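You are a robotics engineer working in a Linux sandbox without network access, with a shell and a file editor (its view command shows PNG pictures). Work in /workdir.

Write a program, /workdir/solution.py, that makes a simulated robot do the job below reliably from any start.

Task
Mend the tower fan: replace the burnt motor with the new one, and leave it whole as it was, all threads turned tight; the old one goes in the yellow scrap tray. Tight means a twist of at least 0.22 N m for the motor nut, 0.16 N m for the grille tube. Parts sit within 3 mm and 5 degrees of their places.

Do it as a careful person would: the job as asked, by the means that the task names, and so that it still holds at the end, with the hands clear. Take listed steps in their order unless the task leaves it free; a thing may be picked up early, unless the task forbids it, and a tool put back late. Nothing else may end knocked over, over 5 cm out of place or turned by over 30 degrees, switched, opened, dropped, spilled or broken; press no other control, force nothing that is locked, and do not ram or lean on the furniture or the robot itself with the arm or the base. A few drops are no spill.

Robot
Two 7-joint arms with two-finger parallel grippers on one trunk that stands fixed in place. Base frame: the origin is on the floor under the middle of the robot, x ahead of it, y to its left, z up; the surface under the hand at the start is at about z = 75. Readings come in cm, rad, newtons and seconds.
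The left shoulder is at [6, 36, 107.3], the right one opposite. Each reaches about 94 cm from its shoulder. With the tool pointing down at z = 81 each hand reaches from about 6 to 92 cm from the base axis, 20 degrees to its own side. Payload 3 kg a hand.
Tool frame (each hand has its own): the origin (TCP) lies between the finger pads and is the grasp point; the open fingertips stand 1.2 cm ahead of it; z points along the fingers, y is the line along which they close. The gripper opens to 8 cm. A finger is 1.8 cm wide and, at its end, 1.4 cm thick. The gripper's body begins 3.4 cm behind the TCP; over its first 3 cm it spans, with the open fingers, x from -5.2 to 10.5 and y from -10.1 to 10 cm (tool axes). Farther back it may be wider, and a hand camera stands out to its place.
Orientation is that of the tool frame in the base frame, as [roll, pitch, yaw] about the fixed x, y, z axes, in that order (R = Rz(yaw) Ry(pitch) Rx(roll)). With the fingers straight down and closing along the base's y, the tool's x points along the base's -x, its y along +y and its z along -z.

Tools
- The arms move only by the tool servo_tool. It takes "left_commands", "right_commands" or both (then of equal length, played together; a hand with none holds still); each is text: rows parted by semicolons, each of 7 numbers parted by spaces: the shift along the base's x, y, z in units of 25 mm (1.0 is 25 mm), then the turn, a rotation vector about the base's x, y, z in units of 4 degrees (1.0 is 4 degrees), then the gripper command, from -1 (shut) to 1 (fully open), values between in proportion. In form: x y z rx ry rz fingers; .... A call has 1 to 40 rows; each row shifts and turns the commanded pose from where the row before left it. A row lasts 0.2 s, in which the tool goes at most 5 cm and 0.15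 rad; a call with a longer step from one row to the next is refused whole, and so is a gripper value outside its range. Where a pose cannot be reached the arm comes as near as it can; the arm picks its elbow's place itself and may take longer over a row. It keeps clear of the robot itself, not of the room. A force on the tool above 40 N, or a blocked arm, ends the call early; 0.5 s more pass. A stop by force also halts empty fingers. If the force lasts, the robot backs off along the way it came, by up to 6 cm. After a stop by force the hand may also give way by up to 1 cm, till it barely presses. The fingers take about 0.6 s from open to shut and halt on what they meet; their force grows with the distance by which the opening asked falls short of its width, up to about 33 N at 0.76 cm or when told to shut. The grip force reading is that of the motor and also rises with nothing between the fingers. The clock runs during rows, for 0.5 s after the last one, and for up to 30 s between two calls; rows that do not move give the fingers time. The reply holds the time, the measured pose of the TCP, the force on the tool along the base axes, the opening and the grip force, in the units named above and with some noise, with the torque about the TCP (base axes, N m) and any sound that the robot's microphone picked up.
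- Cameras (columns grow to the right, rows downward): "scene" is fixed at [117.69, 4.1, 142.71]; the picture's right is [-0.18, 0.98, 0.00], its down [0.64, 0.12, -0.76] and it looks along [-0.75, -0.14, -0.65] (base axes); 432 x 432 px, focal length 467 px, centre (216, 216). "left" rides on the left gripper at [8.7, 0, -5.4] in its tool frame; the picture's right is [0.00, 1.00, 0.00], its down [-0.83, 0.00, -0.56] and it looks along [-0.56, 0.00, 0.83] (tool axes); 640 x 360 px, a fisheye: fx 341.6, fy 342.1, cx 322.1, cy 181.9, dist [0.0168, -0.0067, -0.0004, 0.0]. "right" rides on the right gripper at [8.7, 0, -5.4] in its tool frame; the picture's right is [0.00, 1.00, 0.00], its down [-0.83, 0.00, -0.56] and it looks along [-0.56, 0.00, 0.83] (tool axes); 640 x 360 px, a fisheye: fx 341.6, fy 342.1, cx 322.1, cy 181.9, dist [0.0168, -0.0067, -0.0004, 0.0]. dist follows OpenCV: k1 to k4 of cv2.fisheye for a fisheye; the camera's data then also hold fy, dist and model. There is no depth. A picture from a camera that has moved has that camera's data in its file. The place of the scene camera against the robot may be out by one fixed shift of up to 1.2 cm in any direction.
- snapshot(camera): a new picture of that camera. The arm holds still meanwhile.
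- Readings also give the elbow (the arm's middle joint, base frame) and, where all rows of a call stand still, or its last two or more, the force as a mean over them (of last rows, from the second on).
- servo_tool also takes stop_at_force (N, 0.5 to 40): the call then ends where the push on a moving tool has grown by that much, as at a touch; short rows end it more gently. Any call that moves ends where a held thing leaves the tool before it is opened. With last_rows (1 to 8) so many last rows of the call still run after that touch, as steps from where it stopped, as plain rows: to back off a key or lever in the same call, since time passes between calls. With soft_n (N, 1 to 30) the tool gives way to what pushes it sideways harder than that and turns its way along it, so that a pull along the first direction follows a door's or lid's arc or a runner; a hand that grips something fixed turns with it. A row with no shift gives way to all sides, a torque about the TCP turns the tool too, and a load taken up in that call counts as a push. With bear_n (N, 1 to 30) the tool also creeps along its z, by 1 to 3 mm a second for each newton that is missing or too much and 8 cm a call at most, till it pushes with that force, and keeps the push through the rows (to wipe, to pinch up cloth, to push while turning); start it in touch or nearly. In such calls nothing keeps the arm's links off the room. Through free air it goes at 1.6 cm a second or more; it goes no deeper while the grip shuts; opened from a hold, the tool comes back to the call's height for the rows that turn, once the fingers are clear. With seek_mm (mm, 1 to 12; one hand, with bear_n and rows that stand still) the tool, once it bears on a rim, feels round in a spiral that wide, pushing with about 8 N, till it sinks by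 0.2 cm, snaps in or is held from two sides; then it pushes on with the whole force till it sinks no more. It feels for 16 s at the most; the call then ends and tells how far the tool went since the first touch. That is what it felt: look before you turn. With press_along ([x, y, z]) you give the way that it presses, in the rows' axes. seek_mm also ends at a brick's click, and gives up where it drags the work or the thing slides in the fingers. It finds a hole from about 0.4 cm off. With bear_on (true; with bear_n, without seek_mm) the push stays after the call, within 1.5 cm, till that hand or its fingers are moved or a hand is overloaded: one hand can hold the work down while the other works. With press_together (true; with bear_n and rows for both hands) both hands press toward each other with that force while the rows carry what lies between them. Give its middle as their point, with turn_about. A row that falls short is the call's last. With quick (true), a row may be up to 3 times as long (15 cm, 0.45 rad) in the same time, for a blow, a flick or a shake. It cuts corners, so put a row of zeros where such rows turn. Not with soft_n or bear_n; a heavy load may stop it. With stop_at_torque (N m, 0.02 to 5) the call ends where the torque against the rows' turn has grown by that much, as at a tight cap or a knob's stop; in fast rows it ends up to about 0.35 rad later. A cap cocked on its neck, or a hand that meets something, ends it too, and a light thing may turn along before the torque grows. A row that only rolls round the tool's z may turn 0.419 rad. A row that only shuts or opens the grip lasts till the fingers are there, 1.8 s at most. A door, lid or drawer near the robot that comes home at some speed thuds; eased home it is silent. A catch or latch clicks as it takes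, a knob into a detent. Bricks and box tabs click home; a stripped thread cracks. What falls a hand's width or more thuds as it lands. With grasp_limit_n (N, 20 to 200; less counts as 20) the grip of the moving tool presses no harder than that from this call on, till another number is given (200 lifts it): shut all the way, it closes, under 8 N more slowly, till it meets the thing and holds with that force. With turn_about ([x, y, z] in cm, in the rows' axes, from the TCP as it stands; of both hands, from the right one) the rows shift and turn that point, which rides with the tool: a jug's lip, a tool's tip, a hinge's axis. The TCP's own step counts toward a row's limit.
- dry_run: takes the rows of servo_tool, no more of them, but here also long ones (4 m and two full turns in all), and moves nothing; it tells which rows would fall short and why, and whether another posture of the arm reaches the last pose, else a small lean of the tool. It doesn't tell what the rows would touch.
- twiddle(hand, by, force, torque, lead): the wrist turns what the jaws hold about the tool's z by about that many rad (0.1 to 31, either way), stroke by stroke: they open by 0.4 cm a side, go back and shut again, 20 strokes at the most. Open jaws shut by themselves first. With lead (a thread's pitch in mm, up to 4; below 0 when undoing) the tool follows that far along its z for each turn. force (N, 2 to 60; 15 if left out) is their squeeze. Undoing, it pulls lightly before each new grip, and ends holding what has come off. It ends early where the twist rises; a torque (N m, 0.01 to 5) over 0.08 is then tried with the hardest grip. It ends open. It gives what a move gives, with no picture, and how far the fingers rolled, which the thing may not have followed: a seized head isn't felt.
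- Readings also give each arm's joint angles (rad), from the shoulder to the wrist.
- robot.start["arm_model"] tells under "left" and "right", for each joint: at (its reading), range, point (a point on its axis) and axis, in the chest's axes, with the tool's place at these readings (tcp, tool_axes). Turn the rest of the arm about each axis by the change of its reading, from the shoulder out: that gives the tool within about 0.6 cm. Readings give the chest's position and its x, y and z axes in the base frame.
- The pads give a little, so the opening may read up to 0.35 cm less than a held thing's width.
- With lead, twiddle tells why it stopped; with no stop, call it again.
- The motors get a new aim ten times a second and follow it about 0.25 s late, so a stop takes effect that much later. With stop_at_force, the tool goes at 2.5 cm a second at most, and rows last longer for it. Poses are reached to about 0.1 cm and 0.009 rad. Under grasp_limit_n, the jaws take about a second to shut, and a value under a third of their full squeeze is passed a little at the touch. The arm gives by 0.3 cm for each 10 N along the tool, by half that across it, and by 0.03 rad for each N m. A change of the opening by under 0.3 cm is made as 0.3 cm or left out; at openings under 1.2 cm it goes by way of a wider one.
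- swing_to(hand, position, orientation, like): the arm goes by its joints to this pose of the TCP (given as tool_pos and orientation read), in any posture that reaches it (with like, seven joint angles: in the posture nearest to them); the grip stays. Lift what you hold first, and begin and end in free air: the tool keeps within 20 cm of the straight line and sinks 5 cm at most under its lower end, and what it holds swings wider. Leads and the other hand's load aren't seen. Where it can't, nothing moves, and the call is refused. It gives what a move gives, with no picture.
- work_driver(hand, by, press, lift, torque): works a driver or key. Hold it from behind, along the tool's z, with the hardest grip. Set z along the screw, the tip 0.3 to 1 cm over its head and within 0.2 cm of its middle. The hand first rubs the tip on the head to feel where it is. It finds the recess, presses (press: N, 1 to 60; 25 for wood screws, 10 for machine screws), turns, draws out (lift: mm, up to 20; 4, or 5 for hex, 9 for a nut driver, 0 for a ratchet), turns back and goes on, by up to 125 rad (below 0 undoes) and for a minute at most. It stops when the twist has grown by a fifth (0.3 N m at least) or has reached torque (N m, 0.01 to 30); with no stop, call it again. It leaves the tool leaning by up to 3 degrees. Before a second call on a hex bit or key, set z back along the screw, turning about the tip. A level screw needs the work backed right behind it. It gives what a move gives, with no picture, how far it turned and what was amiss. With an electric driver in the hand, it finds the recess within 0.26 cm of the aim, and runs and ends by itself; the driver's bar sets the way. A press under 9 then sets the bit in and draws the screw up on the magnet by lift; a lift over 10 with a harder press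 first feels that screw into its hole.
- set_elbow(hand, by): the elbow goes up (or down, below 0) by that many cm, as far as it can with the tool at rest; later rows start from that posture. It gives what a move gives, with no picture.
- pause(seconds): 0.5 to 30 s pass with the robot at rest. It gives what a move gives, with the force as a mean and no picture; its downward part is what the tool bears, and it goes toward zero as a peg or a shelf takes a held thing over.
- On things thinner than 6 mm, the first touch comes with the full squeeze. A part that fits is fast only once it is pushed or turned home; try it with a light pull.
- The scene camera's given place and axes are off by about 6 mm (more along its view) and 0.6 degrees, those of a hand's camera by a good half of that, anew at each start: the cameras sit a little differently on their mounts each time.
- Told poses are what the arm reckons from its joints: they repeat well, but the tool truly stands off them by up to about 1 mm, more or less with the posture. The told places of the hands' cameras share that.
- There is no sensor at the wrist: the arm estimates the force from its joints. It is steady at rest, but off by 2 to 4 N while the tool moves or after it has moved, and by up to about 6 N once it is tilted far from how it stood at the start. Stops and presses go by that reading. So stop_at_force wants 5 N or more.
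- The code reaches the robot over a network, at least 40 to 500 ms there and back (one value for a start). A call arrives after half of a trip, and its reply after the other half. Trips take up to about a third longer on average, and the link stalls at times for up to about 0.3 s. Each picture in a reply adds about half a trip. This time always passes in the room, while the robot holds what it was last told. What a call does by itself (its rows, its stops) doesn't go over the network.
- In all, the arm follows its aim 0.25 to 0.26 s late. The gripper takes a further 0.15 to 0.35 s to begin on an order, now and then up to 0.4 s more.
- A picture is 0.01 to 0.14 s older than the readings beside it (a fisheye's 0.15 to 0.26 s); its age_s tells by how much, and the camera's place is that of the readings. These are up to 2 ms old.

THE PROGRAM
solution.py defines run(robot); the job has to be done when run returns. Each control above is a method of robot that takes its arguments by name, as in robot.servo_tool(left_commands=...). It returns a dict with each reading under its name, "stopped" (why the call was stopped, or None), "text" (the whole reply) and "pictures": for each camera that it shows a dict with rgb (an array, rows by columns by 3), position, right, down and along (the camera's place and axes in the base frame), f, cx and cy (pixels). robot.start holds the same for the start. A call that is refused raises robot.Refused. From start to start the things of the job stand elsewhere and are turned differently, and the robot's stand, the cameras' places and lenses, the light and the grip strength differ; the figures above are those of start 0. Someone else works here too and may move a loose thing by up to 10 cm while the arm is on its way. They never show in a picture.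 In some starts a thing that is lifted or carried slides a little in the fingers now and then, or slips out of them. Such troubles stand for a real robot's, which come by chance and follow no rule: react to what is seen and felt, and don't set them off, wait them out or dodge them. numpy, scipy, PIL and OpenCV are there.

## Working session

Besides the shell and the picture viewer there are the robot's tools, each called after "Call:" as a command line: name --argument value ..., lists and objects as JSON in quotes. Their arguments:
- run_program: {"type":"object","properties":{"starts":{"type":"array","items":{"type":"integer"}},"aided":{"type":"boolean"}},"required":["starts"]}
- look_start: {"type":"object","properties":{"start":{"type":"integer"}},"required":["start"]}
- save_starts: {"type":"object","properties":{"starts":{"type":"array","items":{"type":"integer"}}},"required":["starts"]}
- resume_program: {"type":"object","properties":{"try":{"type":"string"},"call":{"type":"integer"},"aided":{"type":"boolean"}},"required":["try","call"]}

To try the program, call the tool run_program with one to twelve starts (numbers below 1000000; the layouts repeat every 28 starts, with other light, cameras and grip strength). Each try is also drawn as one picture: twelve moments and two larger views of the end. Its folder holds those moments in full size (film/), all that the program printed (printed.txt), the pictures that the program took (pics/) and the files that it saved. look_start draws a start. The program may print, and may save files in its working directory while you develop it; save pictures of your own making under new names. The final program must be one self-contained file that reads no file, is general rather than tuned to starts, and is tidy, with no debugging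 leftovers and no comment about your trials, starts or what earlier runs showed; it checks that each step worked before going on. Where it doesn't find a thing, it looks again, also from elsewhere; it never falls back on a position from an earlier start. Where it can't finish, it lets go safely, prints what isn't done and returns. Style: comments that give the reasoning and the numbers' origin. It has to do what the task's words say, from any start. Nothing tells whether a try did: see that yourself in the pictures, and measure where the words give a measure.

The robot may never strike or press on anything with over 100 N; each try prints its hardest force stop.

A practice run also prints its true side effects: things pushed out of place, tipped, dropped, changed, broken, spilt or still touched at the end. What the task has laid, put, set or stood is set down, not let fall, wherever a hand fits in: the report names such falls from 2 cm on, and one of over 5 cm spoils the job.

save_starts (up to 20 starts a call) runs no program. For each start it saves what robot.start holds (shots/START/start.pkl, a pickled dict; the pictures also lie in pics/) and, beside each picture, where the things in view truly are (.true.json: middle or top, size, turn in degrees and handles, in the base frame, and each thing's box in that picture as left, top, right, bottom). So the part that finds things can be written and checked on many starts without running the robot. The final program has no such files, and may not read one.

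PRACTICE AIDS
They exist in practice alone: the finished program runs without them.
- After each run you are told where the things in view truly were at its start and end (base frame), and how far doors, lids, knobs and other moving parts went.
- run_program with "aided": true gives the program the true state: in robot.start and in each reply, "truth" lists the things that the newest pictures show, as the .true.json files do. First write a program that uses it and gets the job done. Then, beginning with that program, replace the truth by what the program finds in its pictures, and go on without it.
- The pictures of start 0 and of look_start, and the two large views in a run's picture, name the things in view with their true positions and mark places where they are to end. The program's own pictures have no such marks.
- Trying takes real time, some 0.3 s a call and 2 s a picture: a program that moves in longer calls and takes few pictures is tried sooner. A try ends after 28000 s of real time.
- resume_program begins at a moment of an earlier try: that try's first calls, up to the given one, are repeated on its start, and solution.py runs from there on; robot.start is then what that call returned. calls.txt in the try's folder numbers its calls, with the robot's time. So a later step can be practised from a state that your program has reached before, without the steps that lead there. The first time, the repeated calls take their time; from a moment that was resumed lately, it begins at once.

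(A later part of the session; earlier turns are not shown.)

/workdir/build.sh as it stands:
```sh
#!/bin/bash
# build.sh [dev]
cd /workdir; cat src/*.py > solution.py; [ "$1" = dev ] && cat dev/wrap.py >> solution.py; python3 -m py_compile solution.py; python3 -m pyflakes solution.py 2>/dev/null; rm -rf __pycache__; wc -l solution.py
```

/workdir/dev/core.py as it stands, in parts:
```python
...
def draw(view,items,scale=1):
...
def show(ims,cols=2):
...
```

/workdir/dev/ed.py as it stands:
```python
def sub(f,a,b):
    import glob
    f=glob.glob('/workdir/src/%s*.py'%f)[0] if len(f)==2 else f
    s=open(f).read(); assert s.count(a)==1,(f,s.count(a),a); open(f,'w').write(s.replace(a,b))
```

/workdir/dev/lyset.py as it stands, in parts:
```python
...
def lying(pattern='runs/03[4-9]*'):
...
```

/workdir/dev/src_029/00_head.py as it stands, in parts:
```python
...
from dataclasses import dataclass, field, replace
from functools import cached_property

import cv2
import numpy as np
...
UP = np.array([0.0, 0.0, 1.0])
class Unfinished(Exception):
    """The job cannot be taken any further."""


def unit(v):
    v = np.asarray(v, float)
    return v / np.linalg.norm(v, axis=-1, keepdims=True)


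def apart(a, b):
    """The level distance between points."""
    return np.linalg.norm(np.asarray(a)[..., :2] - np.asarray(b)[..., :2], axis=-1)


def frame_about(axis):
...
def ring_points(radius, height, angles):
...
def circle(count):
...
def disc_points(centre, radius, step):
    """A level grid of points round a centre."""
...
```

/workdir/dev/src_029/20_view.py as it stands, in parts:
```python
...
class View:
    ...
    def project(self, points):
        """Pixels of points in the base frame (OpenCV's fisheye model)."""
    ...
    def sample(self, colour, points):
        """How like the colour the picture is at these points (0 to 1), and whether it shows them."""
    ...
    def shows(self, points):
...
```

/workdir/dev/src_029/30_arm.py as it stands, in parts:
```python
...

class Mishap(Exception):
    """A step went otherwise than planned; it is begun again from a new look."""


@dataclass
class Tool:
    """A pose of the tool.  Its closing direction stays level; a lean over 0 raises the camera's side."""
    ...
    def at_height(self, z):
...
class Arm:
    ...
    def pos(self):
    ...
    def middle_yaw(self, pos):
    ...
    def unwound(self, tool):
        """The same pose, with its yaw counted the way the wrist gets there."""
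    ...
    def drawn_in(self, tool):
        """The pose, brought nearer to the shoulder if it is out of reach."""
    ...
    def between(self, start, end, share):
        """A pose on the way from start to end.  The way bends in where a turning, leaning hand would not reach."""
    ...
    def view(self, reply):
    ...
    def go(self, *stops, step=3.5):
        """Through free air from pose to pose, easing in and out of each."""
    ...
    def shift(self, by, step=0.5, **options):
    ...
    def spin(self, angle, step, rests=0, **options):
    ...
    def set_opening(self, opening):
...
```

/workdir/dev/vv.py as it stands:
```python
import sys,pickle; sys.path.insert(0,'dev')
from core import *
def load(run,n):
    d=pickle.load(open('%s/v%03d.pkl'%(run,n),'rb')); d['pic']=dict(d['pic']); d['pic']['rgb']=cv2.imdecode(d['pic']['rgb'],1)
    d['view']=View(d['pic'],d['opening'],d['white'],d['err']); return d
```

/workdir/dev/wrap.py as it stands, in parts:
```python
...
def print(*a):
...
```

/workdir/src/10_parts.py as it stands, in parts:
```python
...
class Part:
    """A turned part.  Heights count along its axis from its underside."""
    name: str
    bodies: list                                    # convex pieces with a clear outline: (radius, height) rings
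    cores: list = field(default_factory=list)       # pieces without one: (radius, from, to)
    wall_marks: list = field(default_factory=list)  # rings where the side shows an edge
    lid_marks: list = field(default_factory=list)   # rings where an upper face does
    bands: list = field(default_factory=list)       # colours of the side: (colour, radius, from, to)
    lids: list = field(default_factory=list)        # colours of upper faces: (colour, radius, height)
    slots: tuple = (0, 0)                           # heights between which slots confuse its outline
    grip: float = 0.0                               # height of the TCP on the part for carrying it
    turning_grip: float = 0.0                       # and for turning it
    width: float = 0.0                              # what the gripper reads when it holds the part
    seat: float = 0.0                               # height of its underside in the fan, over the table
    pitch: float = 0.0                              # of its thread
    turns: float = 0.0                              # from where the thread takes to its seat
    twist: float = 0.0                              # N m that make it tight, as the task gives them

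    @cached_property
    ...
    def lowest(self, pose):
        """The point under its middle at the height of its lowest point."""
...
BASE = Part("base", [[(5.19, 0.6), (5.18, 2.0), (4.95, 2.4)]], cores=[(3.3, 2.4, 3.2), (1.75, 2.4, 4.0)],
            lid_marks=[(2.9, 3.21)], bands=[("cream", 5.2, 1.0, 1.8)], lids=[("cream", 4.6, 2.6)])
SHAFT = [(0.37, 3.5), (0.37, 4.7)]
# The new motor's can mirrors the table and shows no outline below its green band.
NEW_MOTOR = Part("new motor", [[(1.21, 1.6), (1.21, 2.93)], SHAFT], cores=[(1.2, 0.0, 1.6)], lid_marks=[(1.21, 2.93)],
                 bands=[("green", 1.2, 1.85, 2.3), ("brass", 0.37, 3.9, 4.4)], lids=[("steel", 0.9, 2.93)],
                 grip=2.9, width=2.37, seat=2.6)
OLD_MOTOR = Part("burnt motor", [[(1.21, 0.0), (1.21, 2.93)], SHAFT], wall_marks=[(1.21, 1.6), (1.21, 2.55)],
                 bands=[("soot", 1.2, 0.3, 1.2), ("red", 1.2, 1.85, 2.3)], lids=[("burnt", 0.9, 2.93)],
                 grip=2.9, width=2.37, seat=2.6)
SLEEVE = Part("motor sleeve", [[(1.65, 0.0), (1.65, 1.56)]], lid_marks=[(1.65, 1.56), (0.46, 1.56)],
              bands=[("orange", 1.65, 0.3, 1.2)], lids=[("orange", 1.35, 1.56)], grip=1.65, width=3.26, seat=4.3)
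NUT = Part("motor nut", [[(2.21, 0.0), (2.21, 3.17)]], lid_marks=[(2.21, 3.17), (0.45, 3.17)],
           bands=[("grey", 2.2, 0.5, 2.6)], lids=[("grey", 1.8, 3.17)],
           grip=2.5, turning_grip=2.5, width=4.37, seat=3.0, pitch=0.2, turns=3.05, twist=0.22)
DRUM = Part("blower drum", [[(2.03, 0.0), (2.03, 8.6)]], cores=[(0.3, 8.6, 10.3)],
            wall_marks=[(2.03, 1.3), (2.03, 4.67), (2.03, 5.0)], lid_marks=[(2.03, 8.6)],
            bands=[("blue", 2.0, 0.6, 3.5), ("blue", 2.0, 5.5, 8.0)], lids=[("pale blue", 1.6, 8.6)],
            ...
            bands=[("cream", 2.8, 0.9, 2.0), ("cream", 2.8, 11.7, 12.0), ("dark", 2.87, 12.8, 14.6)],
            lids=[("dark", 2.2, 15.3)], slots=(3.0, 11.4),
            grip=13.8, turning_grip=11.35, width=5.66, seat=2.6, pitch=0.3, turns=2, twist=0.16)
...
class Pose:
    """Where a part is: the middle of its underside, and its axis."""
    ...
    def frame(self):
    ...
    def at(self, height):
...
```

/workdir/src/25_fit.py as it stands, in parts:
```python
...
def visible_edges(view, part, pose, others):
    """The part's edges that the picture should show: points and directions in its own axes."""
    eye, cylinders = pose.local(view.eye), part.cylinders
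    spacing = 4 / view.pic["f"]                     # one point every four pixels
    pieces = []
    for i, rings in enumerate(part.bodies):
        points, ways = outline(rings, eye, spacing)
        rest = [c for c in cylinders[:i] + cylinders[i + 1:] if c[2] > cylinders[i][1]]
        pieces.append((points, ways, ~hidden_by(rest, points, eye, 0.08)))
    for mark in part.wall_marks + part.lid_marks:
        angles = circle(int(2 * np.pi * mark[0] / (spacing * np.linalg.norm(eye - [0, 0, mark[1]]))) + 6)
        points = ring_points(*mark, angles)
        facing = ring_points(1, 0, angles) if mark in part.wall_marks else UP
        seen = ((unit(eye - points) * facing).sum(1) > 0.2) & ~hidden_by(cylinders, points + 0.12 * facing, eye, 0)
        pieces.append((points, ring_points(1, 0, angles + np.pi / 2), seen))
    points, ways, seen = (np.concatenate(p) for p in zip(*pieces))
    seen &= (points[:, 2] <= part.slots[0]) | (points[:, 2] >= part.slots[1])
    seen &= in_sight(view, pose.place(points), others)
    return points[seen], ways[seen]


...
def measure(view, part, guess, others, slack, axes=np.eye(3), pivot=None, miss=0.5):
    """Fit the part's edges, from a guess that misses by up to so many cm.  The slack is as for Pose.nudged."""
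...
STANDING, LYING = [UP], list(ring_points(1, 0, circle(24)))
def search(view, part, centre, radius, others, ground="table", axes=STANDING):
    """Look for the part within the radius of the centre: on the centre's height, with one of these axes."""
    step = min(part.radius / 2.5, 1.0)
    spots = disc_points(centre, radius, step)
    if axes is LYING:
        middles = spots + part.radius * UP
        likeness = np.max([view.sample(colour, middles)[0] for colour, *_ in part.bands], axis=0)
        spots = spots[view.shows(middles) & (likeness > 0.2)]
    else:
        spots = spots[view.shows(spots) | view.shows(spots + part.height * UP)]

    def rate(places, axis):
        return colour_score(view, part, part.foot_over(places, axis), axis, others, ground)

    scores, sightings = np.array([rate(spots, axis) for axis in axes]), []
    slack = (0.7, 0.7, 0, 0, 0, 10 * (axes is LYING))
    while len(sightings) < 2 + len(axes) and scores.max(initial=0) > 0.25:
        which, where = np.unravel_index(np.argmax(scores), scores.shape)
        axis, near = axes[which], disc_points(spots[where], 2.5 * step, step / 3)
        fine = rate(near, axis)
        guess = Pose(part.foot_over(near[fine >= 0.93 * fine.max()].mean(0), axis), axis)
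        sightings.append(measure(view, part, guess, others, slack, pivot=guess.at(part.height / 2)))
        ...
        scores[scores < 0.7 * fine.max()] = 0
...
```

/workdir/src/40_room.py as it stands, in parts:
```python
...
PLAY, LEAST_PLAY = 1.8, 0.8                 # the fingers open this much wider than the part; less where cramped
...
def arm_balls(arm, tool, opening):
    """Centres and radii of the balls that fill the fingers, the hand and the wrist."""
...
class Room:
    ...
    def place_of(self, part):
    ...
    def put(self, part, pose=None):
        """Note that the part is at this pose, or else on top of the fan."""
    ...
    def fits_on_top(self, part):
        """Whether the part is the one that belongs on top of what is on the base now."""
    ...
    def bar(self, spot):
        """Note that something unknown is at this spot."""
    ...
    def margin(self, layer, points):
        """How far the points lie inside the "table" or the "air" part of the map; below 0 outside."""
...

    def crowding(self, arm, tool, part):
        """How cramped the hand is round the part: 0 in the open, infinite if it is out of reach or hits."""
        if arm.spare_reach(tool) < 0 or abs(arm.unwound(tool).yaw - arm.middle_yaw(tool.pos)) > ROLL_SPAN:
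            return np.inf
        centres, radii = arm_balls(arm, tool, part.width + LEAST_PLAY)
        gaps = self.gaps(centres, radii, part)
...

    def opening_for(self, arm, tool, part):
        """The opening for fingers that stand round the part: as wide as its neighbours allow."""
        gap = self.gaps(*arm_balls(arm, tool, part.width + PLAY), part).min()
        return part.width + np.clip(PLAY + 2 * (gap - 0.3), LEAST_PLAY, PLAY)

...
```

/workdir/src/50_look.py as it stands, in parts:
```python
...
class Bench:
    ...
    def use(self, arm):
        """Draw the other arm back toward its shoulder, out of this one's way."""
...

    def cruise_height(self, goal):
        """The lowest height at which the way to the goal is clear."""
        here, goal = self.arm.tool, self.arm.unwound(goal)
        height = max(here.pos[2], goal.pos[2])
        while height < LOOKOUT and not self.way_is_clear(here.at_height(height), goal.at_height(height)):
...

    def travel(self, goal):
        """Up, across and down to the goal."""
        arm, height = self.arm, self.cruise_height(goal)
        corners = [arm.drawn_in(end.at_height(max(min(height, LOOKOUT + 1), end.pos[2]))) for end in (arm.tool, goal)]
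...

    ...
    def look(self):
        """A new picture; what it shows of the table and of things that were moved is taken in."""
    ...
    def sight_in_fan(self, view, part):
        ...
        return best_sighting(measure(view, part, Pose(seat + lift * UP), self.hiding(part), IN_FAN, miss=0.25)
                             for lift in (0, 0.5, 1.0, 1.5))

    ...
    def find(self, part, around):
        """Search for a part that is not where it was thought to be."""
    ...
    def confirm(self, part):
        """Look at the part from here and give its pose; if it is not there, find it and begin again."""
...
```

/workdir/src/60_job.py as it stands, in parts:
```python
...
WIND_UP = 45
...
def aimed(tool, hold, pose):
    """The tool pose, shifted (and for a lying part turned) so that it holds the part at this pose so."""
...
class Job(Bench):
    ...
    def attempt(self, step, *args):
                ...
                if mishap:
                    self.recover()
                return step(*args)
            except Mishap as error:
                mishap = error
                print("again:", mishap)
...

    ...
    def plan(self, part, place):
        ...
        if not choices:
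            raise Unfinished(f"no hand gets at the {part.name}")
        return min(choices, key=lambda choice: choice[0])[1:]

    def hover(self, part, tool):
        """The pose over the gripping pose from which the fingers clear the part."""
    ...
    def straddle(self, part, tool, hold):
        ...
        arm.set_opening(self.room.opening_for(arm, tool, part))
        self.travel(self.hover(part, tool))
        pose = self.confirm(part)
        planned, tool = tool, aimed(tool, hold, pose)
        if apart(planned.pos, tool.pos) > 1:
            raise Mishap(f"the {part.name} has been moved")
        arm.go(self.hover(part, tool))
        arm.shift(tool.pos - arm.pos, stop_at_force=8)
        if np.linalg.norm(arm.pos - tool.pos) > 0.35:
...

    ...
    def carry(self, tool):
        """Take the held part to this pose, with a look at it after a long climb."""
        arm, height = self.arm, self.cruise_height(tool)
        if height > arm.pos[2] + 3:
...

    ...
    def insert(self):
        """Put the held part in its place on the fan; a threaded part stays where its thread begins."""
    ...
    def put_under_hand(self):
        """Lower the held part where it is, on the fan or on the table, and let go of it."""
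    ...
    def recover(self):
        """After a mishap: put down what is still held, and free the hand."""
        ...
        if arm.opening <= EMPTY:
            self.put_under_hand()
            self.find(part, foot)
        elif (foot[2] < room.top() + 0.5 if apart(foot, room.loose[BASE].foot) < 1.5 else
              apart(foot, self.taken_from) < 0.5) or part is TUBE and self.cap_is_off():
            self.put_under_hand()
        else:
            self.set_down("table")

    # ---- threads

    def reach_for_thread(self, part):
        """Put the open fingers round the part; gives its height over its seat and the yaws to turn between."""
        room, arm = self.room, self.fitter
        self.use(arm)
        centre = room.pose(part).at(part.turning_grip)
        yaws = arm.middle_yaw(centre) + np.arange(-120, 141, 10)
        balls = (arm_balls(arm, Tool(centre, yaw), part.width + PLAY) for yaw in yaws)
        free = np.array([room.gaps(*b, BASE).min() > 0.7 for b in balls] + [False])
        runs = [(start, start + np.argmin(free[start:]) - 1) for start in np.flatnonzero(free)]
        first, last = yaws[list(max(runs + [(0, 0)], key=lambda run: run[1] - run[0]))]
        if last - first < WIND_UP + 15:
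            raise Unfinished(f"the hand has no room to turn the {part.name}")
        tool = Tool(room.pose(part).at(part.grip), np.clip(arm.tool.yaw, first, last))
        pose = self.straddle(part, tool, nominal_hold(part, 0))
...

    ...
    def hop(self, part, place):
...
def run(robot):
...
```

View /workdir/v/a.png

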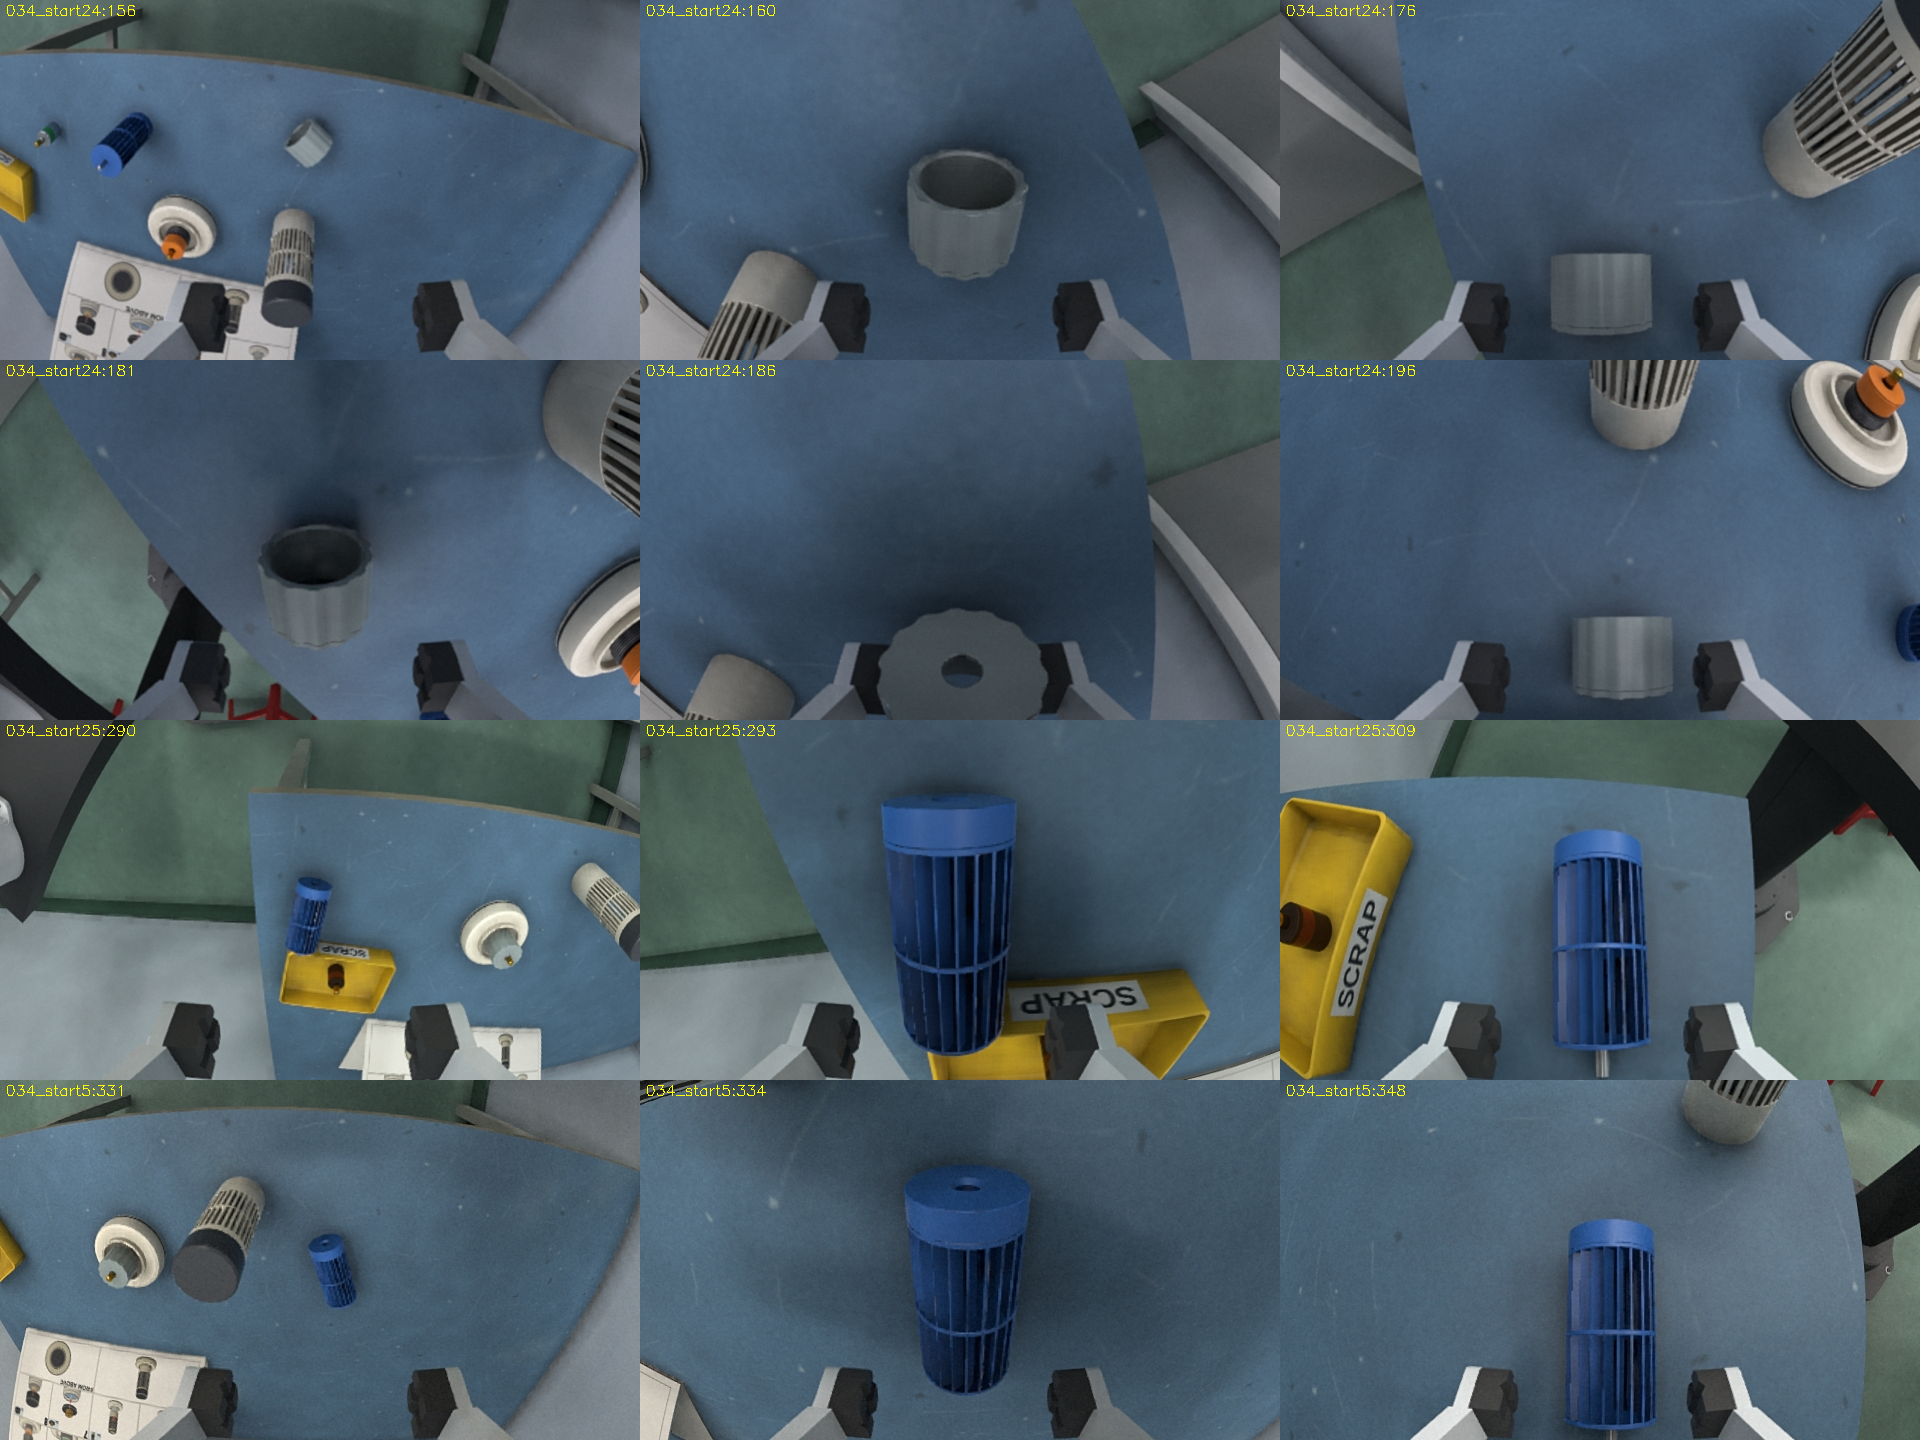

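```bash
cd /workdir; python3 - <<'E'
import sys; sys.path.insert(0,'dev')
from ed import sub
# parts
sub('10','''    lid_marks: list = field(default_factory=list)   # rings where an upper face does
''','''    end_marks: list = field(default_factory=list)   # rings where an upper face or the underside does
''')
sub('10','''    slots: tuple = (0, 0)                           # heights between which slots confuse its outline
''','''    unclear: tuple = (0, 0)                         # heights between which its outline is of no use
''')
sub('10','''NEW_MOTOR = Part("new motor", [[(1.21, 1.6), (1.21, 2.93)], SHAFT], cores=[(1.2, 0.0, 1.6)], lid_marks=[(1.21, 2.93)],
                 bands=[("green", 1.2, 1.85, 2.3), ("brass", 0.37, 3.9, 4.4)], lids=[("steel", 0.9, 2.93)],
                 grip=2.9, width=2.37, seat=2.6)
OLD_MOTOR = Part("burnt motor", [[(1.21, 0.0), (1.21, 2.93)], SHAFT], wall_marks=[(1.21, 1.6), (1.21, 2.55)],
''','''NEW_MOTOR = Part("new motor", [CAN, SHAFT], wall_marks=BAND, end_marks=[(1.21, 2.93)], unclear=(-1, 1.55),
                 bands=[("green", 1.2, 1.85, 2.3), ("brass", 0.37, 3.9, 4.4)], lids=[("steel", 0.9, 2.93)],
                 grip=2.9, width=2.37, seat=2.6)
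OLD_MOTOR = Part("burnt motor", [CAN, SHAFT], wall_marks=BAND,
''')
sub('10','''SHAFT = [(0.37, 3.5), (0.37, 4.7)]
''','''CAN, BAND, SHAFT = [(1.21, 0.0), (1.21, 2.93)], [(1.21, 1.6), (1.21, 2.55)], [(0.37, 3.5), (0.37, 4.7)]
''')
sub('10','lid_marks=[(2.9, 3.21)]','end_marks=[(2.9, 3.21)]')
sub('10','''SLEEVE = Part("motor sleeve", [[(1.65, 0.0), (1.65, 1.56)]], lid_marks=[(1.65, 1.56), (0.46, 1.56)],
''','''SLEEVE = Part("motor sleeve", [[(1.65, 0.0), (1.65, 1.56)]], end_marks=[(1.65, 1.56), (0.46, 1.56), (1.25, 0.0)],
''')
sub('10','lid_marks=[(2.21, 3.17), (0.45, 3.17)]','end_marks=[(2.21, 3.17), (0.45, 3.17), (1.77, 0.0)]')
sub('10','lid_marks=[(2.03, 8.6)]','end_marks=[(2.03, 8.6)]')
sub('10','slots=(3.0, 11.4)','unclear=(3.0, 11.4)')
sub('25','for mark in part.wall_marks + part.lid_marks:','for mark in part.wall_marks + part.end_marks:')
sub('25','facing = ring_points(1, 0, angles) if mark in part.wall_marks else UP','facing = ring_points(1, 0, angles) if mark in part.wall_marks else UP if mark[1] else -UP')
sub('25','(points[:, 2] <= part.slots[0]) | (points[:, 2] >= part.slots[1])','(points[:, 2] <= part.unclear[0]) | (points[:, 2] >= part.unclear[1])')
sub('25','''        middles = spots + part.radius * UP
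        likeness = np.max([view.sample(colour, middles)[0] for colour, *_ in part.bands], axis=0)
        spots = spots[view.shows(middles) & (likeness > 0.2)]
''','''        # So many axes take long, so they are only tried where one of the part's colours shows.
        middles = spots[:, None] + disc_points(part.radius * UP, 0.3, 0.3)
        likeness = np.max([np.multiply(*view.sample(colour, middles)) for colour, *_ in part.bands], axis=(0, 2))
        spots = spots[likeness > 0.3]
''')
sub('50','for lift in (0, 0.5, 1.0, 1.5))','for lift in np.arange(0, 3.1 if part is NUT else 1.6, 0.5))')
# arm
sub('30','''class Mishap(Exception):
    """A step went otherwise than planned; it is begun again from a new look."""


''','')
sub('00','''    """The job cannot be taken any further."""

''','''    """The job cannot be taken any further."""


class Mishap(Exception):
    """A step went otherwise than planned; it is begun again from a new look."""


class Cramped(Mishap):
    def __init__(self, part):
        super().__init__(f"the hand has no room at the {part.name}")
        self.part = part

''')
# room
sub('40','''    def crowding(self, arm, tool, part):
''','''    def crowding(self, arm, tool, part, width=None):
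''')
sub('40','centres, radii = arm_balls(arm, tool, part.width + LEAST_PLAY)','centres, radii = arm_balls(arm, tool, (width or part.width) + LEAST_PLAY)')
sub('40','''    def opening_for(self, arm, tool, part):
        """The opening for fingers that stand round the part: as wide as its neighbours allow."""
        gap = self.gaps(*arm_balls(arm, tool, part.width + PLAY), part).min()
        return part.width + np.clip(''','''    def opening_for(self, arm, tool, part, width=None):
        """The opening for fingers that stand round the part: as wide as its neighbours allow."""
        width = width or part.width
        gap = self.gaps(*arm_balls(arm, tool, width + PLAY), part).min()
        return width + np.clip(''')
# job
sub('60','''                    self.recover()
                return step(*args)''','''                    self.recover()
                if isinstance(mishap, Cramped):
                    self.make_room(mishap.part)
                return step(*args)''')
sub('60','''            raise Unfinished(f"no hand gets at the {part.name}")
        return min(choices''','''            raise Cramped(part)
        return min(choices''')
sub('60','''        self.travel(self.hover(part, tool))
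        pose = self.confirm(part)
        planned, tool = tool, aimed(tool, hold, pose)
        if apart(planned.pos, tool.pos) > 1:
            raise Mishap(f"the {part.name} has been moved")
        arm.go(self.hover(part, tool))
''','''        above = self.hover(part, tool)
        if self.room.pose(part).fallen:
            # Only an upright hand's camera sees an end of a lying part, which tells its top from its foot.
            above = arm.drawn_in(replace(above, lean=0))
            above = arm.drawn_in(above.at_height(self.cruise_height(above, above)))
        self.travel(above)
        pose = self.confirm(part)
        planned, tool = tool, aimed(tool, hold, pose)
        if apart(planned.pos, tool.pos) > 1 or np.cos(np.radians(planned.yaw - tool.yaw)) < 0.95:
            raise Mishap(f"the {part.name} has been moved")
        if pose.fallen:
            self.travel(self.hover(part, tool))
        arm.go(self.hover(part, tool))
''')
sub('50','''    def cruise_height(self, goal):
        """The lowest height at which the way to the goal is clear."""
        here, goal = self.arm.tool, self.arm.unwound(goal)
''','''    def cruise_height(self, here, goal):
        """The lowest height at which the way from here to the goal is clear."""
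        here, goal = self.arm.unwound(here), self.arm.unwound(goal)
''')
sub('50','arm, height = self.arm, self.cruise_height(goal)','arm, height = self.arm, self.cruise_height(self.arm.tool, goal)')
sub('60','arm, height = self.arm, self.cruise_height(tool)','arm, height = self.arm, self.cruise_height(self.arm.tool, tool)')
sub('60','''            self.put_under_hand()
            self.find(part, foot)
''','''            self.put_under_hand()
            try:
                self.find(part, foot)
            except Unfinished:
                if not room.fits_on_top(part) or part.height > 6:
                    raise
                self.centre_on_fan(part)
                self.find(part, foot)
''')
sub('60','''    # ---- threads

    def reach_for_thread(self, part):
        """Put the open fingers round the part; gives its height over its seat and the yaws to turn between."""
        room, arm = self.room, self.fitter
        self.use(arm)
        centre = room.pose(part).at(part.turning_grip)
        yaws = arm.middle_yaw(centre) + np.arange(-120, 141, 10)
        balls = (arm_balls(arm, Tool(centre, yaw), part.width + PLAY) for yaw in yaws)
        free = np.array([room.gaps(*b, BASE).min() > 0.7 for b in balls] + [False])
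        runs = [(start, start + np.argmin(free[start:]) - 1) for start in np.flatnonzero(free)]
        first, last = yaws[list(max(runs + [(0, 0)], key=lambda run: run[1] - run[0]))]
        if last - first < WIND_UP + 15:
            raise Unfinished(f"the hand has no room to turn the {part.name}")
        tool =''','''    def centre_on_fan(self, part):
        """Squeeze from two sides over the fan: a small part that is perched there askew then drops into place."""
        room, arm = self.room, self.fitter
        room.put(part)
        self.use(arm)
        centre = room.pose(part).at(part.grip + 1.2)            # the fingertips pass over what it is perched on
        first, last = self.free_yaws(part, centre, 8)
        arm.set_opening(8)
        self.travel(arm.drawn_in(Tool(centre + 6 * UP, first)))
        arm.shift(centre - arm.pos, 0.3, stop_at_force=6)
        for yaw in (first, min(first + 90, last), first):
            arm.spin(yaw - arm.tool.yaw, 12, stop_at_force=8)
            arm.set_opening(part.width - 0.2)
            arm.set_opening(8)
        arm.go(arm.drawn_in(Tool(centre + 6 * UP, first)), step=1.5)

    def drag_out(self, part):
        """Pinch a small lying part end to end and drag it 4 cm into the open; tells whether there was room for that."""
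        room, pose = self.room, self.room.pose(part)
        middle, choices = part.lowest(pose) + 1.6 * UP, []
        for arm, turn, way in product(self.arms, (-90, 90), ring_points(4, 0, circle(12))):
            tools = [Tool(middle + share * way, pose.heading + turn) for share in (0, 0.5, 1)]
            gaps = [min(room.gaps(tool.pos[None], 0, part).min(), room.margin("table", tool.pos), 6) for tool in tools]
            cost = sum(room.crowding(arm, tool, part, part.height) for tool in tools) - 10 * sum(gaps)
            choices.append((cost + 20 * (arm is not self.arm), arm, tools[0], way))
        cost, arm, tool, way = min(choices, key=lambda choice: choice[0])
        if cost == np.inf:
            return False
        self.use(arm)
        opening = room.opening_for(arm, tool, part, part.height)
        arm.set_opening(opening)
        self.travel(self.hover(part, tool))
        seen = self.confirm(part)
        if apart(part.lowest(seen), middle) > 1 or abs(seen.axis @ pose.axis) < 0.9:
            raise Mishap(f"the {part.name} has been moved")
        if not arm.shift(part.lowest(seen) + 1.6 * UP - arm.pos, 0.3, stop_at_force=6):
            arm.set_opening(part.height - 0.4)
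            start = arm.pos
            arm.shift(way, 0.3, stop_at_force=8)
            room.put(part, Pose(seen.foot + (arm.pos - start) * [1, 1, 0], seen.axis))
            arm.set_opening(opening)
        arm.go(self.hover(part, arm.tool), step=1.5)
        self.confirm(part)
        return True

    def make_room(self, part):
        """Drag a part that no hand gets at into the open, or else move its nearest neighbour away."""
        room, pose = self.room, self.room.pose(part)
        if pose.fallen and part.height < 6 and self.drag_out(part):
            return
        # Tall things are in the way of the hand's body, which is 8 cm wider than the fingers.
        gaps = {other: apart(place.foot, pose.foot) - other.radius - 8 * (other.height > 6)
                for other, place in room.loose.items() if other not in (part, BASE) and room.place_of(other) == "table"}
        if min(gaps.values(), default=np.inf) > 8:
            raise Unfinished(f"no hand gets at the {part.name}")
        neighbour = min(gaps, key=gaps.get)
        room.bar(room.pose(neighbour).foot)
        self.hop(neighbour, "table")

    # ---- threads

    def free_yaws(self, part, centre, opening):
        """The widest range of yaws through which the hand can turn round this point on the fan's axis."""
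        yaws = self.fitter.middle_yaw(centre) + np.arange(-120, 141, 10)
        balls = (arm_balls(self.fitter, Tool(centre, yaw), opening) for yaw in yaws)
        free = np.array([self.room.gaps(*b, BASE).min() > 0.7 for b in balls] + [False])
        runs = [(start, start + np.argmin(free[start:]) - 1) for start in np.flatnonzero(free)]
        first, last = yaws[list(max(runs + [(0, 0)], key=lambda run: run[1] - run[0]))]
        if last - first < WIND_UP + 15:
            raise Cramped(part)
        return first, last

    def reach_for_thread(self, part):
        """Put the open fingers round the part; gives its height over its seat and the yaws to turn between."""
        room, arm = self.room, self.fitter
        self.use(arm)
        first, last = self.free_yaws(part, room.pose(part).at(part.turning_grip), part.width + PLAY)
        tool =''')
sub('00','from functools import cached_property\n','from functools import cached_property\nfrom itertools import product\n')
E
./build.sh dev; cat > dev/t13.py <<'E'
import sys; sys.path.insert(0,'/workdir/dev')
from lyset import *
for name,d,part,pose,others,t in lying():
    v=d['view']
    if not v.shows(pose.at(part.height/2)) or t['centre'][2]>76.4 and part is OLD_MOTOR: continue
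    t0=time.time(); near=np.linalg.norm(v.eye-pose.foot)<22
    s=search(v,part,part.lowest(pose)*[1,1,0]+[.3,-.2,75],1.5 if near else 45,others,'table',LYING); t0=time.time()-t0
    u=search(v,part,part.lowest(pose)*[1,1,0]+[.3,-.2,75],5,others)
    print(name,part.name,'%.1fs'%t0,'near' if near else 'far','MISS' if not s else 'e%.2f c%.2f err %.2f ang %.0f'%(s.edges,s.colours,apart(s.pose.at(HALF[part]),t['centre']),np.degrees(np.arccos(min(1,s.pose.axis@pose.axis)))),'standing %.2f'%u.score if u else '')
E
python3 dev/t13.py
```

```text
1819 solution.py
034_start1:156 burnt motor 0.9s far e0.92 c0.94 err 0.12 ang 179 
034_start11:288 grille tube 1.0s far e0.97 c0.92 err 0.04 ang 0 
034_start11:291 grille tube 0.1s near e0.97 c0.94 err 0.18 ang 0 
034_start11:305 grille tube 0.1s near MISS 
034_start11:307 grille tube 1.1s far e0.92 c0.93 err 0.15 ang 0 
034_start11:311 grille tube 0.1s near MISS 
034_start11:313 grille tube 1.1s far e0.97 c0.96 err 0.15 ang 0 
034_start11:317 grille tube 0.1s near MISS 
034_start11:319 grille tube 1.1s far e0.92 c0.94 err 0.15 ang 0 
034_start11:323 grille tube 0.1s near MISS 
034_start11:325 grille tube 1.2s far e0.97 c0.95 err 0.12 ang 0 
034_start11:329 grille tube 0.1s near MISS 
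034_start11:331 grille tube 1.2s far e0.96 c0.95 err 0.14 ang 0 
034_start11:335 grille tube 0.1s near MISS 
034_start11:337 grille tube 1.2s far e0.98 c0.95 err 0.12 ang 0 
034_start11:341 grille tube 0.1s near MISS 
034_start11:343 grille tube 1.2s far e0.96 c0.95 err 0.16 ang 0 
034_start13:154 burnt motor 0.9s far e0.84 c0.69 err 0.21 ang 2 
034_start13:157 burnt motor 0.6s near e0.97 c0.70 err 0.17 ang 0 
034_start13:190 new motor 2.8s far e0.94 c0.87 err 0.15 ang 180 
034_start13:193 new motor 0.1s near e0.87 c0.85 err 0.12 ang 180 
034_start13:209 new motor 0.1s near e0.92 c0.95 err 0.20 ang 180 
034_start19:201 new motor 3.1s far e0.90 c0.88 err 0.22 ang 2 
034_start19:204 new motor 0.1s near e0.87 c0.82 err 0.08 ang 1 
034_start19:206 new motor 3.0s far e0.86 c0.88 err 0.27 ang 1 
034_start19:210 new motor 0.1s near e0.84 c0.81 err 0.11 ang 0 
034_start19:221 new motor 2.8s far e0.91 c0.94 err 0.36 ang 2 
034_start19:224 new motor 0.2s near e0.93 c0.99 err 0.24 ang 1 
034_start24:135 motor nut 0.5s far e0.82 c0.95 err 0.27 ang 96 
034_start24:138 motor nut 0.5s near e0.74 c0.99 err 0.08 ang 179 
034_start24:154 motor nut 0.2s near e0.65 c1.00 err 0.12 ang 1 
034_start24:156 motor nut 1.2s far e0.89 c0.97 err 0.16 ang 1 
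034_start24:160 motor nut 0.5s near e0.85 c1.00 err 0.13 ang 1 
034_start24:176 motor nut 0.2s near e0.72 c1.00 err 0.12 ang 179 
034_start24:181 motor nut 0.3s near MISS 
034_start24:196 motor nut 0.1s near MISS 
034_start24:278 new motor 3.3s far e0.93 c0.87 err 0.24 ang 1 
034_start24:281 new motor 0.1s near e0.88 c0.81 err 0.17 ang 1 
034_start24:286 new motor 0.1s near e0.89 c0.88 err 0.12 ang 0 
034_start24:288 new motor 3.2s far e0.85 c0.93 err 0.19 ang 0 
034_start24:292 new motor 0.1s near e0.85 c0.84 err 0.15 ang 0 
034_start24:294 new motor 2.8s far e0.89 c0.85 err 0.22 ang 1 
034_start24:296 new motor 2.2s far e0.83 c0.89 err 0.25 ang 1 
034_start24:300 new motor 0.1s near e0.88 c0.82 err 0.12 ang 0 
034_start24:302 new motor 2.9s far e0.85 c0.90 err 0.21 ang 2 
034_start24:304 new motor 2.4s far e0.86 c0.86 err 0.20 ang 4 
034_start24:308 new motor 0.1s near e0.87 c0.83 err 0.13 ang 0 
034_start24:322 new motor 0.2s near e0.93 c0.97 err 0.16 ang 1 
034_start25:290 blower drum 0.3s far e0.73 c0.85 err 0.13 ang 173 
034_start25:293 blower drum 0.3s near e0.67 c0.94 err 0.34 ang 175 
034_start25:309 blower drum 0.3s near e0.71 c0.61 err 0.14 ang 178 
034_start27:185 new motor 3.1s far e0.92 c0.87 err 0.12 ang 0 
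034_start27:188 new motor 0.1s near e0.83 c0.82 err 0.12 ang 0 
034_start27:204 new motor 0.2s near e0.95 c0.98 err 0.19 ang 1 
034_start5:331 blower drum 0.3s far e0.95 c0.95 err 0.21 ang 180 
034_start5:334 blower drum 0.2s near e0.93 c0.96 err 0.19 ang 180 
034_start5:348 blower drum 0.2s near e0.69 c0.70 err 0.26 ang 178 
```

```bash
cd /workdir; python3 - <<'E'
import sys; sys.path.insert(0,'dev')
from ed import sub
sub('25','''    rim = np.vstack([ring_points(part.radius + 0.6, z, circle(12)) for z in (0, part.height)]) @ frame.T
    world = feet[:, None] + rim
    world[..., 2] = feet[:, None, 2] + min(rim[:, 2].min() + 0.6, 0)
''','''    # A lying part hides more of it from a near camera.
    out = 0.6 + part.radius * (1 + 0.4 * np.hypot(*axis[:2]))
    world = feet[:, None] + np.vstack([ring_points(out, z, circle(12)) for z in (0, part.height)]) @ frame.T
    world[..., 2] = feet[:, None, 2] + part.lowest(Pose(np.zeros(3), axis))[2]
''')
E
cat > dev/t14.py <<'E'
import sys; sys.path.insert(0,'/workdir/dev')
from lyset import *
ims=[]
for name,d,part,pose,others,t in lying('runs/034_start24'):
    if part is not NUT: continue
    v=d['view']; out=[]
    for sign in (1,-1):
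        mid=pose.at(1.6); p=Pose(mid-1.6*sign*pose.axis,sign*pose.axis)
        s=measure(v,part,p,others,(.7,.7,0,0,0,10),pivot=mid); out.append('e%.2f c%.2f'%(s.edges,s.colours))
        c=v.project(mid).astype(int)*2; im=np.pad(draw(v,[(part,s.pose,others)],2),((150,150),(150,150),(0,0))); ims.append(im[c[1]:c[1]+300,c[0]:c[0]+300])
    print(name,out)
show(ims,6)
E
python3 dev/t14.py; python3 dev/t13.py | grep -c MISS
```

```text
034_start24:135 ['e0.89 c0.97', 'e0.76 c0.98']
034_start24:138 ['e0.98 c0.99', 'e0.97 c0.99']
034_start24:154 ['e0.79 c1.00', 'e0.79 c1.00']
034_start24:156 ['e0.89 c0.97', 'e0.69 c0.97']
034_start24:160 ['e0.90 c1.00', 'e0.75 c0.99']
034_start24:176 ['e0.80 c1.00', 'e0.80 c1.00']
034_start24:181 ['e0.72 c0.99', 'e0.52 c0.80']
034_start24:196 ['e0.58 c0.98', 'e0.58 c0.98']
1
```

View /workdir/v/a.png

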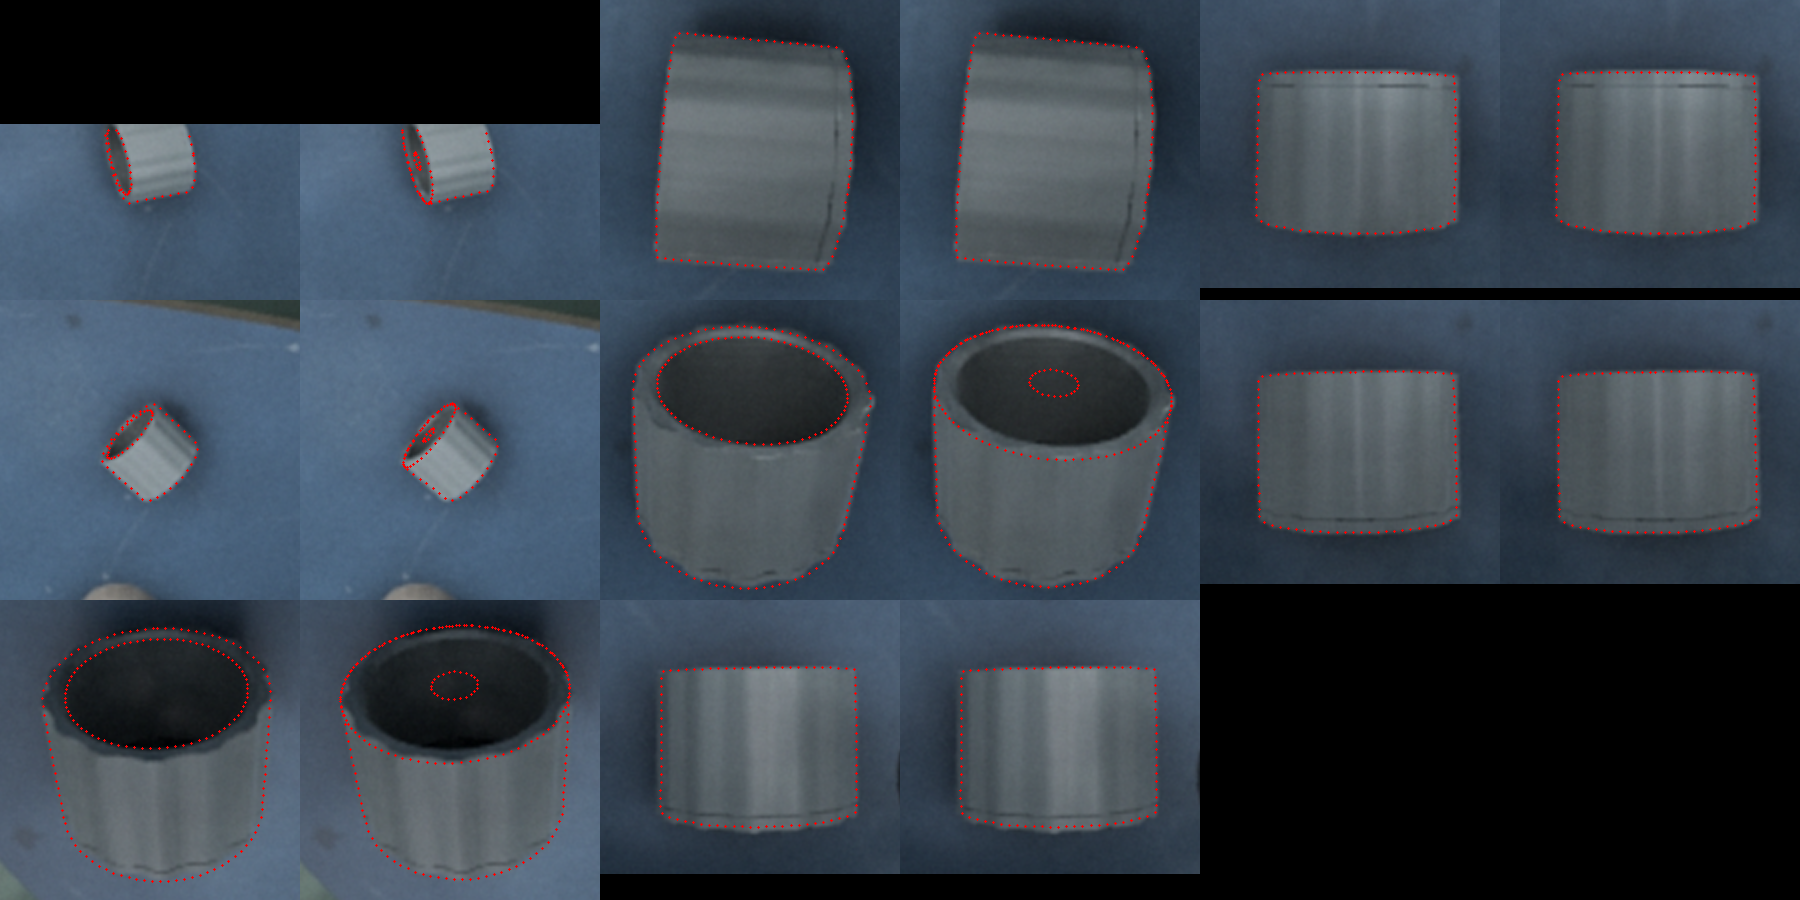

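```bash
cd /workdir; python3 dev/t13.py | grep -E 'nut|MISS'; cat > dev/t15.py <<'E'
import sys; sys.path.insert(0,'/workdir/dev')
import lyset, core
from lyset import *
def bs(ss):
    for s in ss: print('    head %.0f'%s.pose.heading,s.pose.at(1.6),'e%.2f c%.2f'%(s.edges,s.colours))
core.best_sighting=bs
for name,d,part,pose,others,t in lying('runs/034_start24'):
    if name[-3:] in('181','138','196'):
        print(name,pose.heading,t['centre']); core.search(d['view'],part,part.lowest(pose)*[1,1,0]+[.3,-.2,75],1.5,others,'table',core.LYING)
E
python3 dev/t15.py
```

```text
034_start24:135 motor nut 0.6s far e0.90 c0.97 err 0.17 ang 0 
034_start24:138 motor nut 0.4s near e0.74 c0.99 err 0.08 ang 179 
034_start24:154 motor nut 0.4s near e0.64 c1.00 err 0.11 ang 178 
034_start24:156 motor nut 1.0s far e0.89 c0.97 err 0.16 ang 1 
034_start24:160 motor nut 0.5s near e0.85 c1.00 err 0.13 ang 1 
034_start24:176 motor nut 0.4s near e0.72 c1.00 err 0.09 ang 1 
034_start24:181 motor nut 0.3s near MISS 
034_start24:196 motor nut 0.4s near e0.68 c0.98 err 0.25 ang 1 
034_start24:138 100.99999999999999 [63.5, 42.4, 77.3]
    head -79 [63.55 42.3  77.21] e0.70 c0.99
    head 101 [63.54 42.33 77.21] e0.71 c0.99
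    head -79 [63.55 42.31 77.21] e0.71 c0.99
    head 101 [63.55 42.34 77.21] e0.71 c0.99
    head -15 [63.17 42.62 77.21] e0.19 c0.77
    head 48 [63.13 41.93 77.21] e0.21 c0.86
    head 29 [63.15 42.08 77.21] e0.24 c0.86
    head -58 [63.56 42.88 77.21] e0.30 c0.79
    head 95 [63.62 42.28 77.21] e0.56 c0.99
    head -85 [63.61 42.25 77.21] e0.56 c0.99
    head 124 [63.39 42.7  77.21] e0.26 c0.79
    head 102 [63.54 42.35 77.21] e0.73 c0.99
    head -78 [63.55 42.33 77.21] e0.74 c0.99
    head -42 [63.36 43.14 77.21] e0.25 c0.69
    head 71 [63.72 41.94 77.21] e0.22 c0.79
    head -1 [63.09 42.57 77.21] e0.21 c0.87
    head 149 [64.15 41.95 77.21] e0.22 c0.74
    head -124 [63.9  43.28 77.21] e0.22 c0.74
    head -131 [63.88 43.33 77.21] e0.29 c0.68
    head -157 [63.81 42.31 77.21] e0.30 c0.68
    head 19 [63.53 42.59 77.21] e0.27 c0.63
    head -176 [63.69 42.7  77.21] e0.28 c0.74
    head 163 [64.06 41.95 77.21] e0.26 c0.71
034_start24:181 -114.00000000000001 [61.9, 42.0, 77.3]
    head -29 [62.42 42.04 77.21] e0.35 c0.91
    head -50 [61.96 42.19 77.21] e0.32 c0.88
    head 129 [61.92 42.19 77.21] e0.29 c0.94
    head -7 [62.13 42.02 77.21] e0.40 c0.87
    head 173 [62.11 42.03 77.21] e0.40 c0.88
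    head 153 [62.2  42.11 77.21] e0.31 c0.86
    head -120 [63.23 42.89 77.21] e0.11 c0.84
    head -105 [62.77 43.97 77.21] e0.16 c0.78
    head -1 [62.28 42.07 77.21] e0.41 c0.87
    head -140 [62.82 42.96 77.21] e0.14 c0.87
    head -84 [62.07 43.03 77.21] e0.11 c0.67
    head 179 [62.25 42.06 77.21] e0.43 c0.85
    head -143 [62.24 42.57 77.21] e0.28 c0.74
    head -176 [62.33 42.08 77.21] e0.32 c0.79
    head 132 [61.67 42.57 77.21] e0.28 c0.65
    head -56 [62.05 42.74 77.21] e0.22 c0.71
034_start24:196 -172.0 [61.9, 43.1, 77.2]
    head 8 [62.17 43.01 77.21] e0.58 c0.98
    head -166 [60.2  42.67 77.21] e0.22 c0.83
    head -178 [60.11 42.86 77.21] e0.19 c0.99
    head 2 [60.14 42.86 77.21] e0.19 c0.99
    head 9 [62.16 43.01 77.21] e0.67 c0.98
    head -171 [62.12 42.99 77.21] e0.68 c0.98
    head 6 [62.12 43.01 77.21] e0.65 c0.98
    head 81 [62.07 42.97 77.21] e0.30 c0.81
    head -100 [62.06 42.86 77.21] e0.24 c0.81
    head -174 [62.08 43.03 77.21] e0.68 c0.98
    head 119 [61.87 43.09 77.21] e0.23 c0.79
    head -60 [61.89 43.07 77.21] e0.26 c0.79
    head 130 [61.62 43.13 77.21] e0.21 c0.78
    head 156 [61.61 42.87 77.21] e0.20 c0.70
    head -48 [61.61 43.06 77.21] e0.21 c0.87
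    head -24 [61.9  42.73 77.21] e0.23 c0.70
    head -123 [61.75 42.62 77.21] e0.18 c0.65
    head 65 [62.08 43.04 77.21] e0.20 c0.80
    head 42 [62.06 42.65 77.21] e0.19 c0.66
    head -136 [61.94 42.67 77.21] e0.14 c0.70
    head 82 [62.08 42.98 77.21] e0.28 c0.81
    head 114 [62.06 42.98 77.21] e0.25 c0.80
    head -83 [62.38 42.76 77.21] e0.54 c0.81
    head -82 [62.4  42.76 77.21] e0.55 c0.81
```

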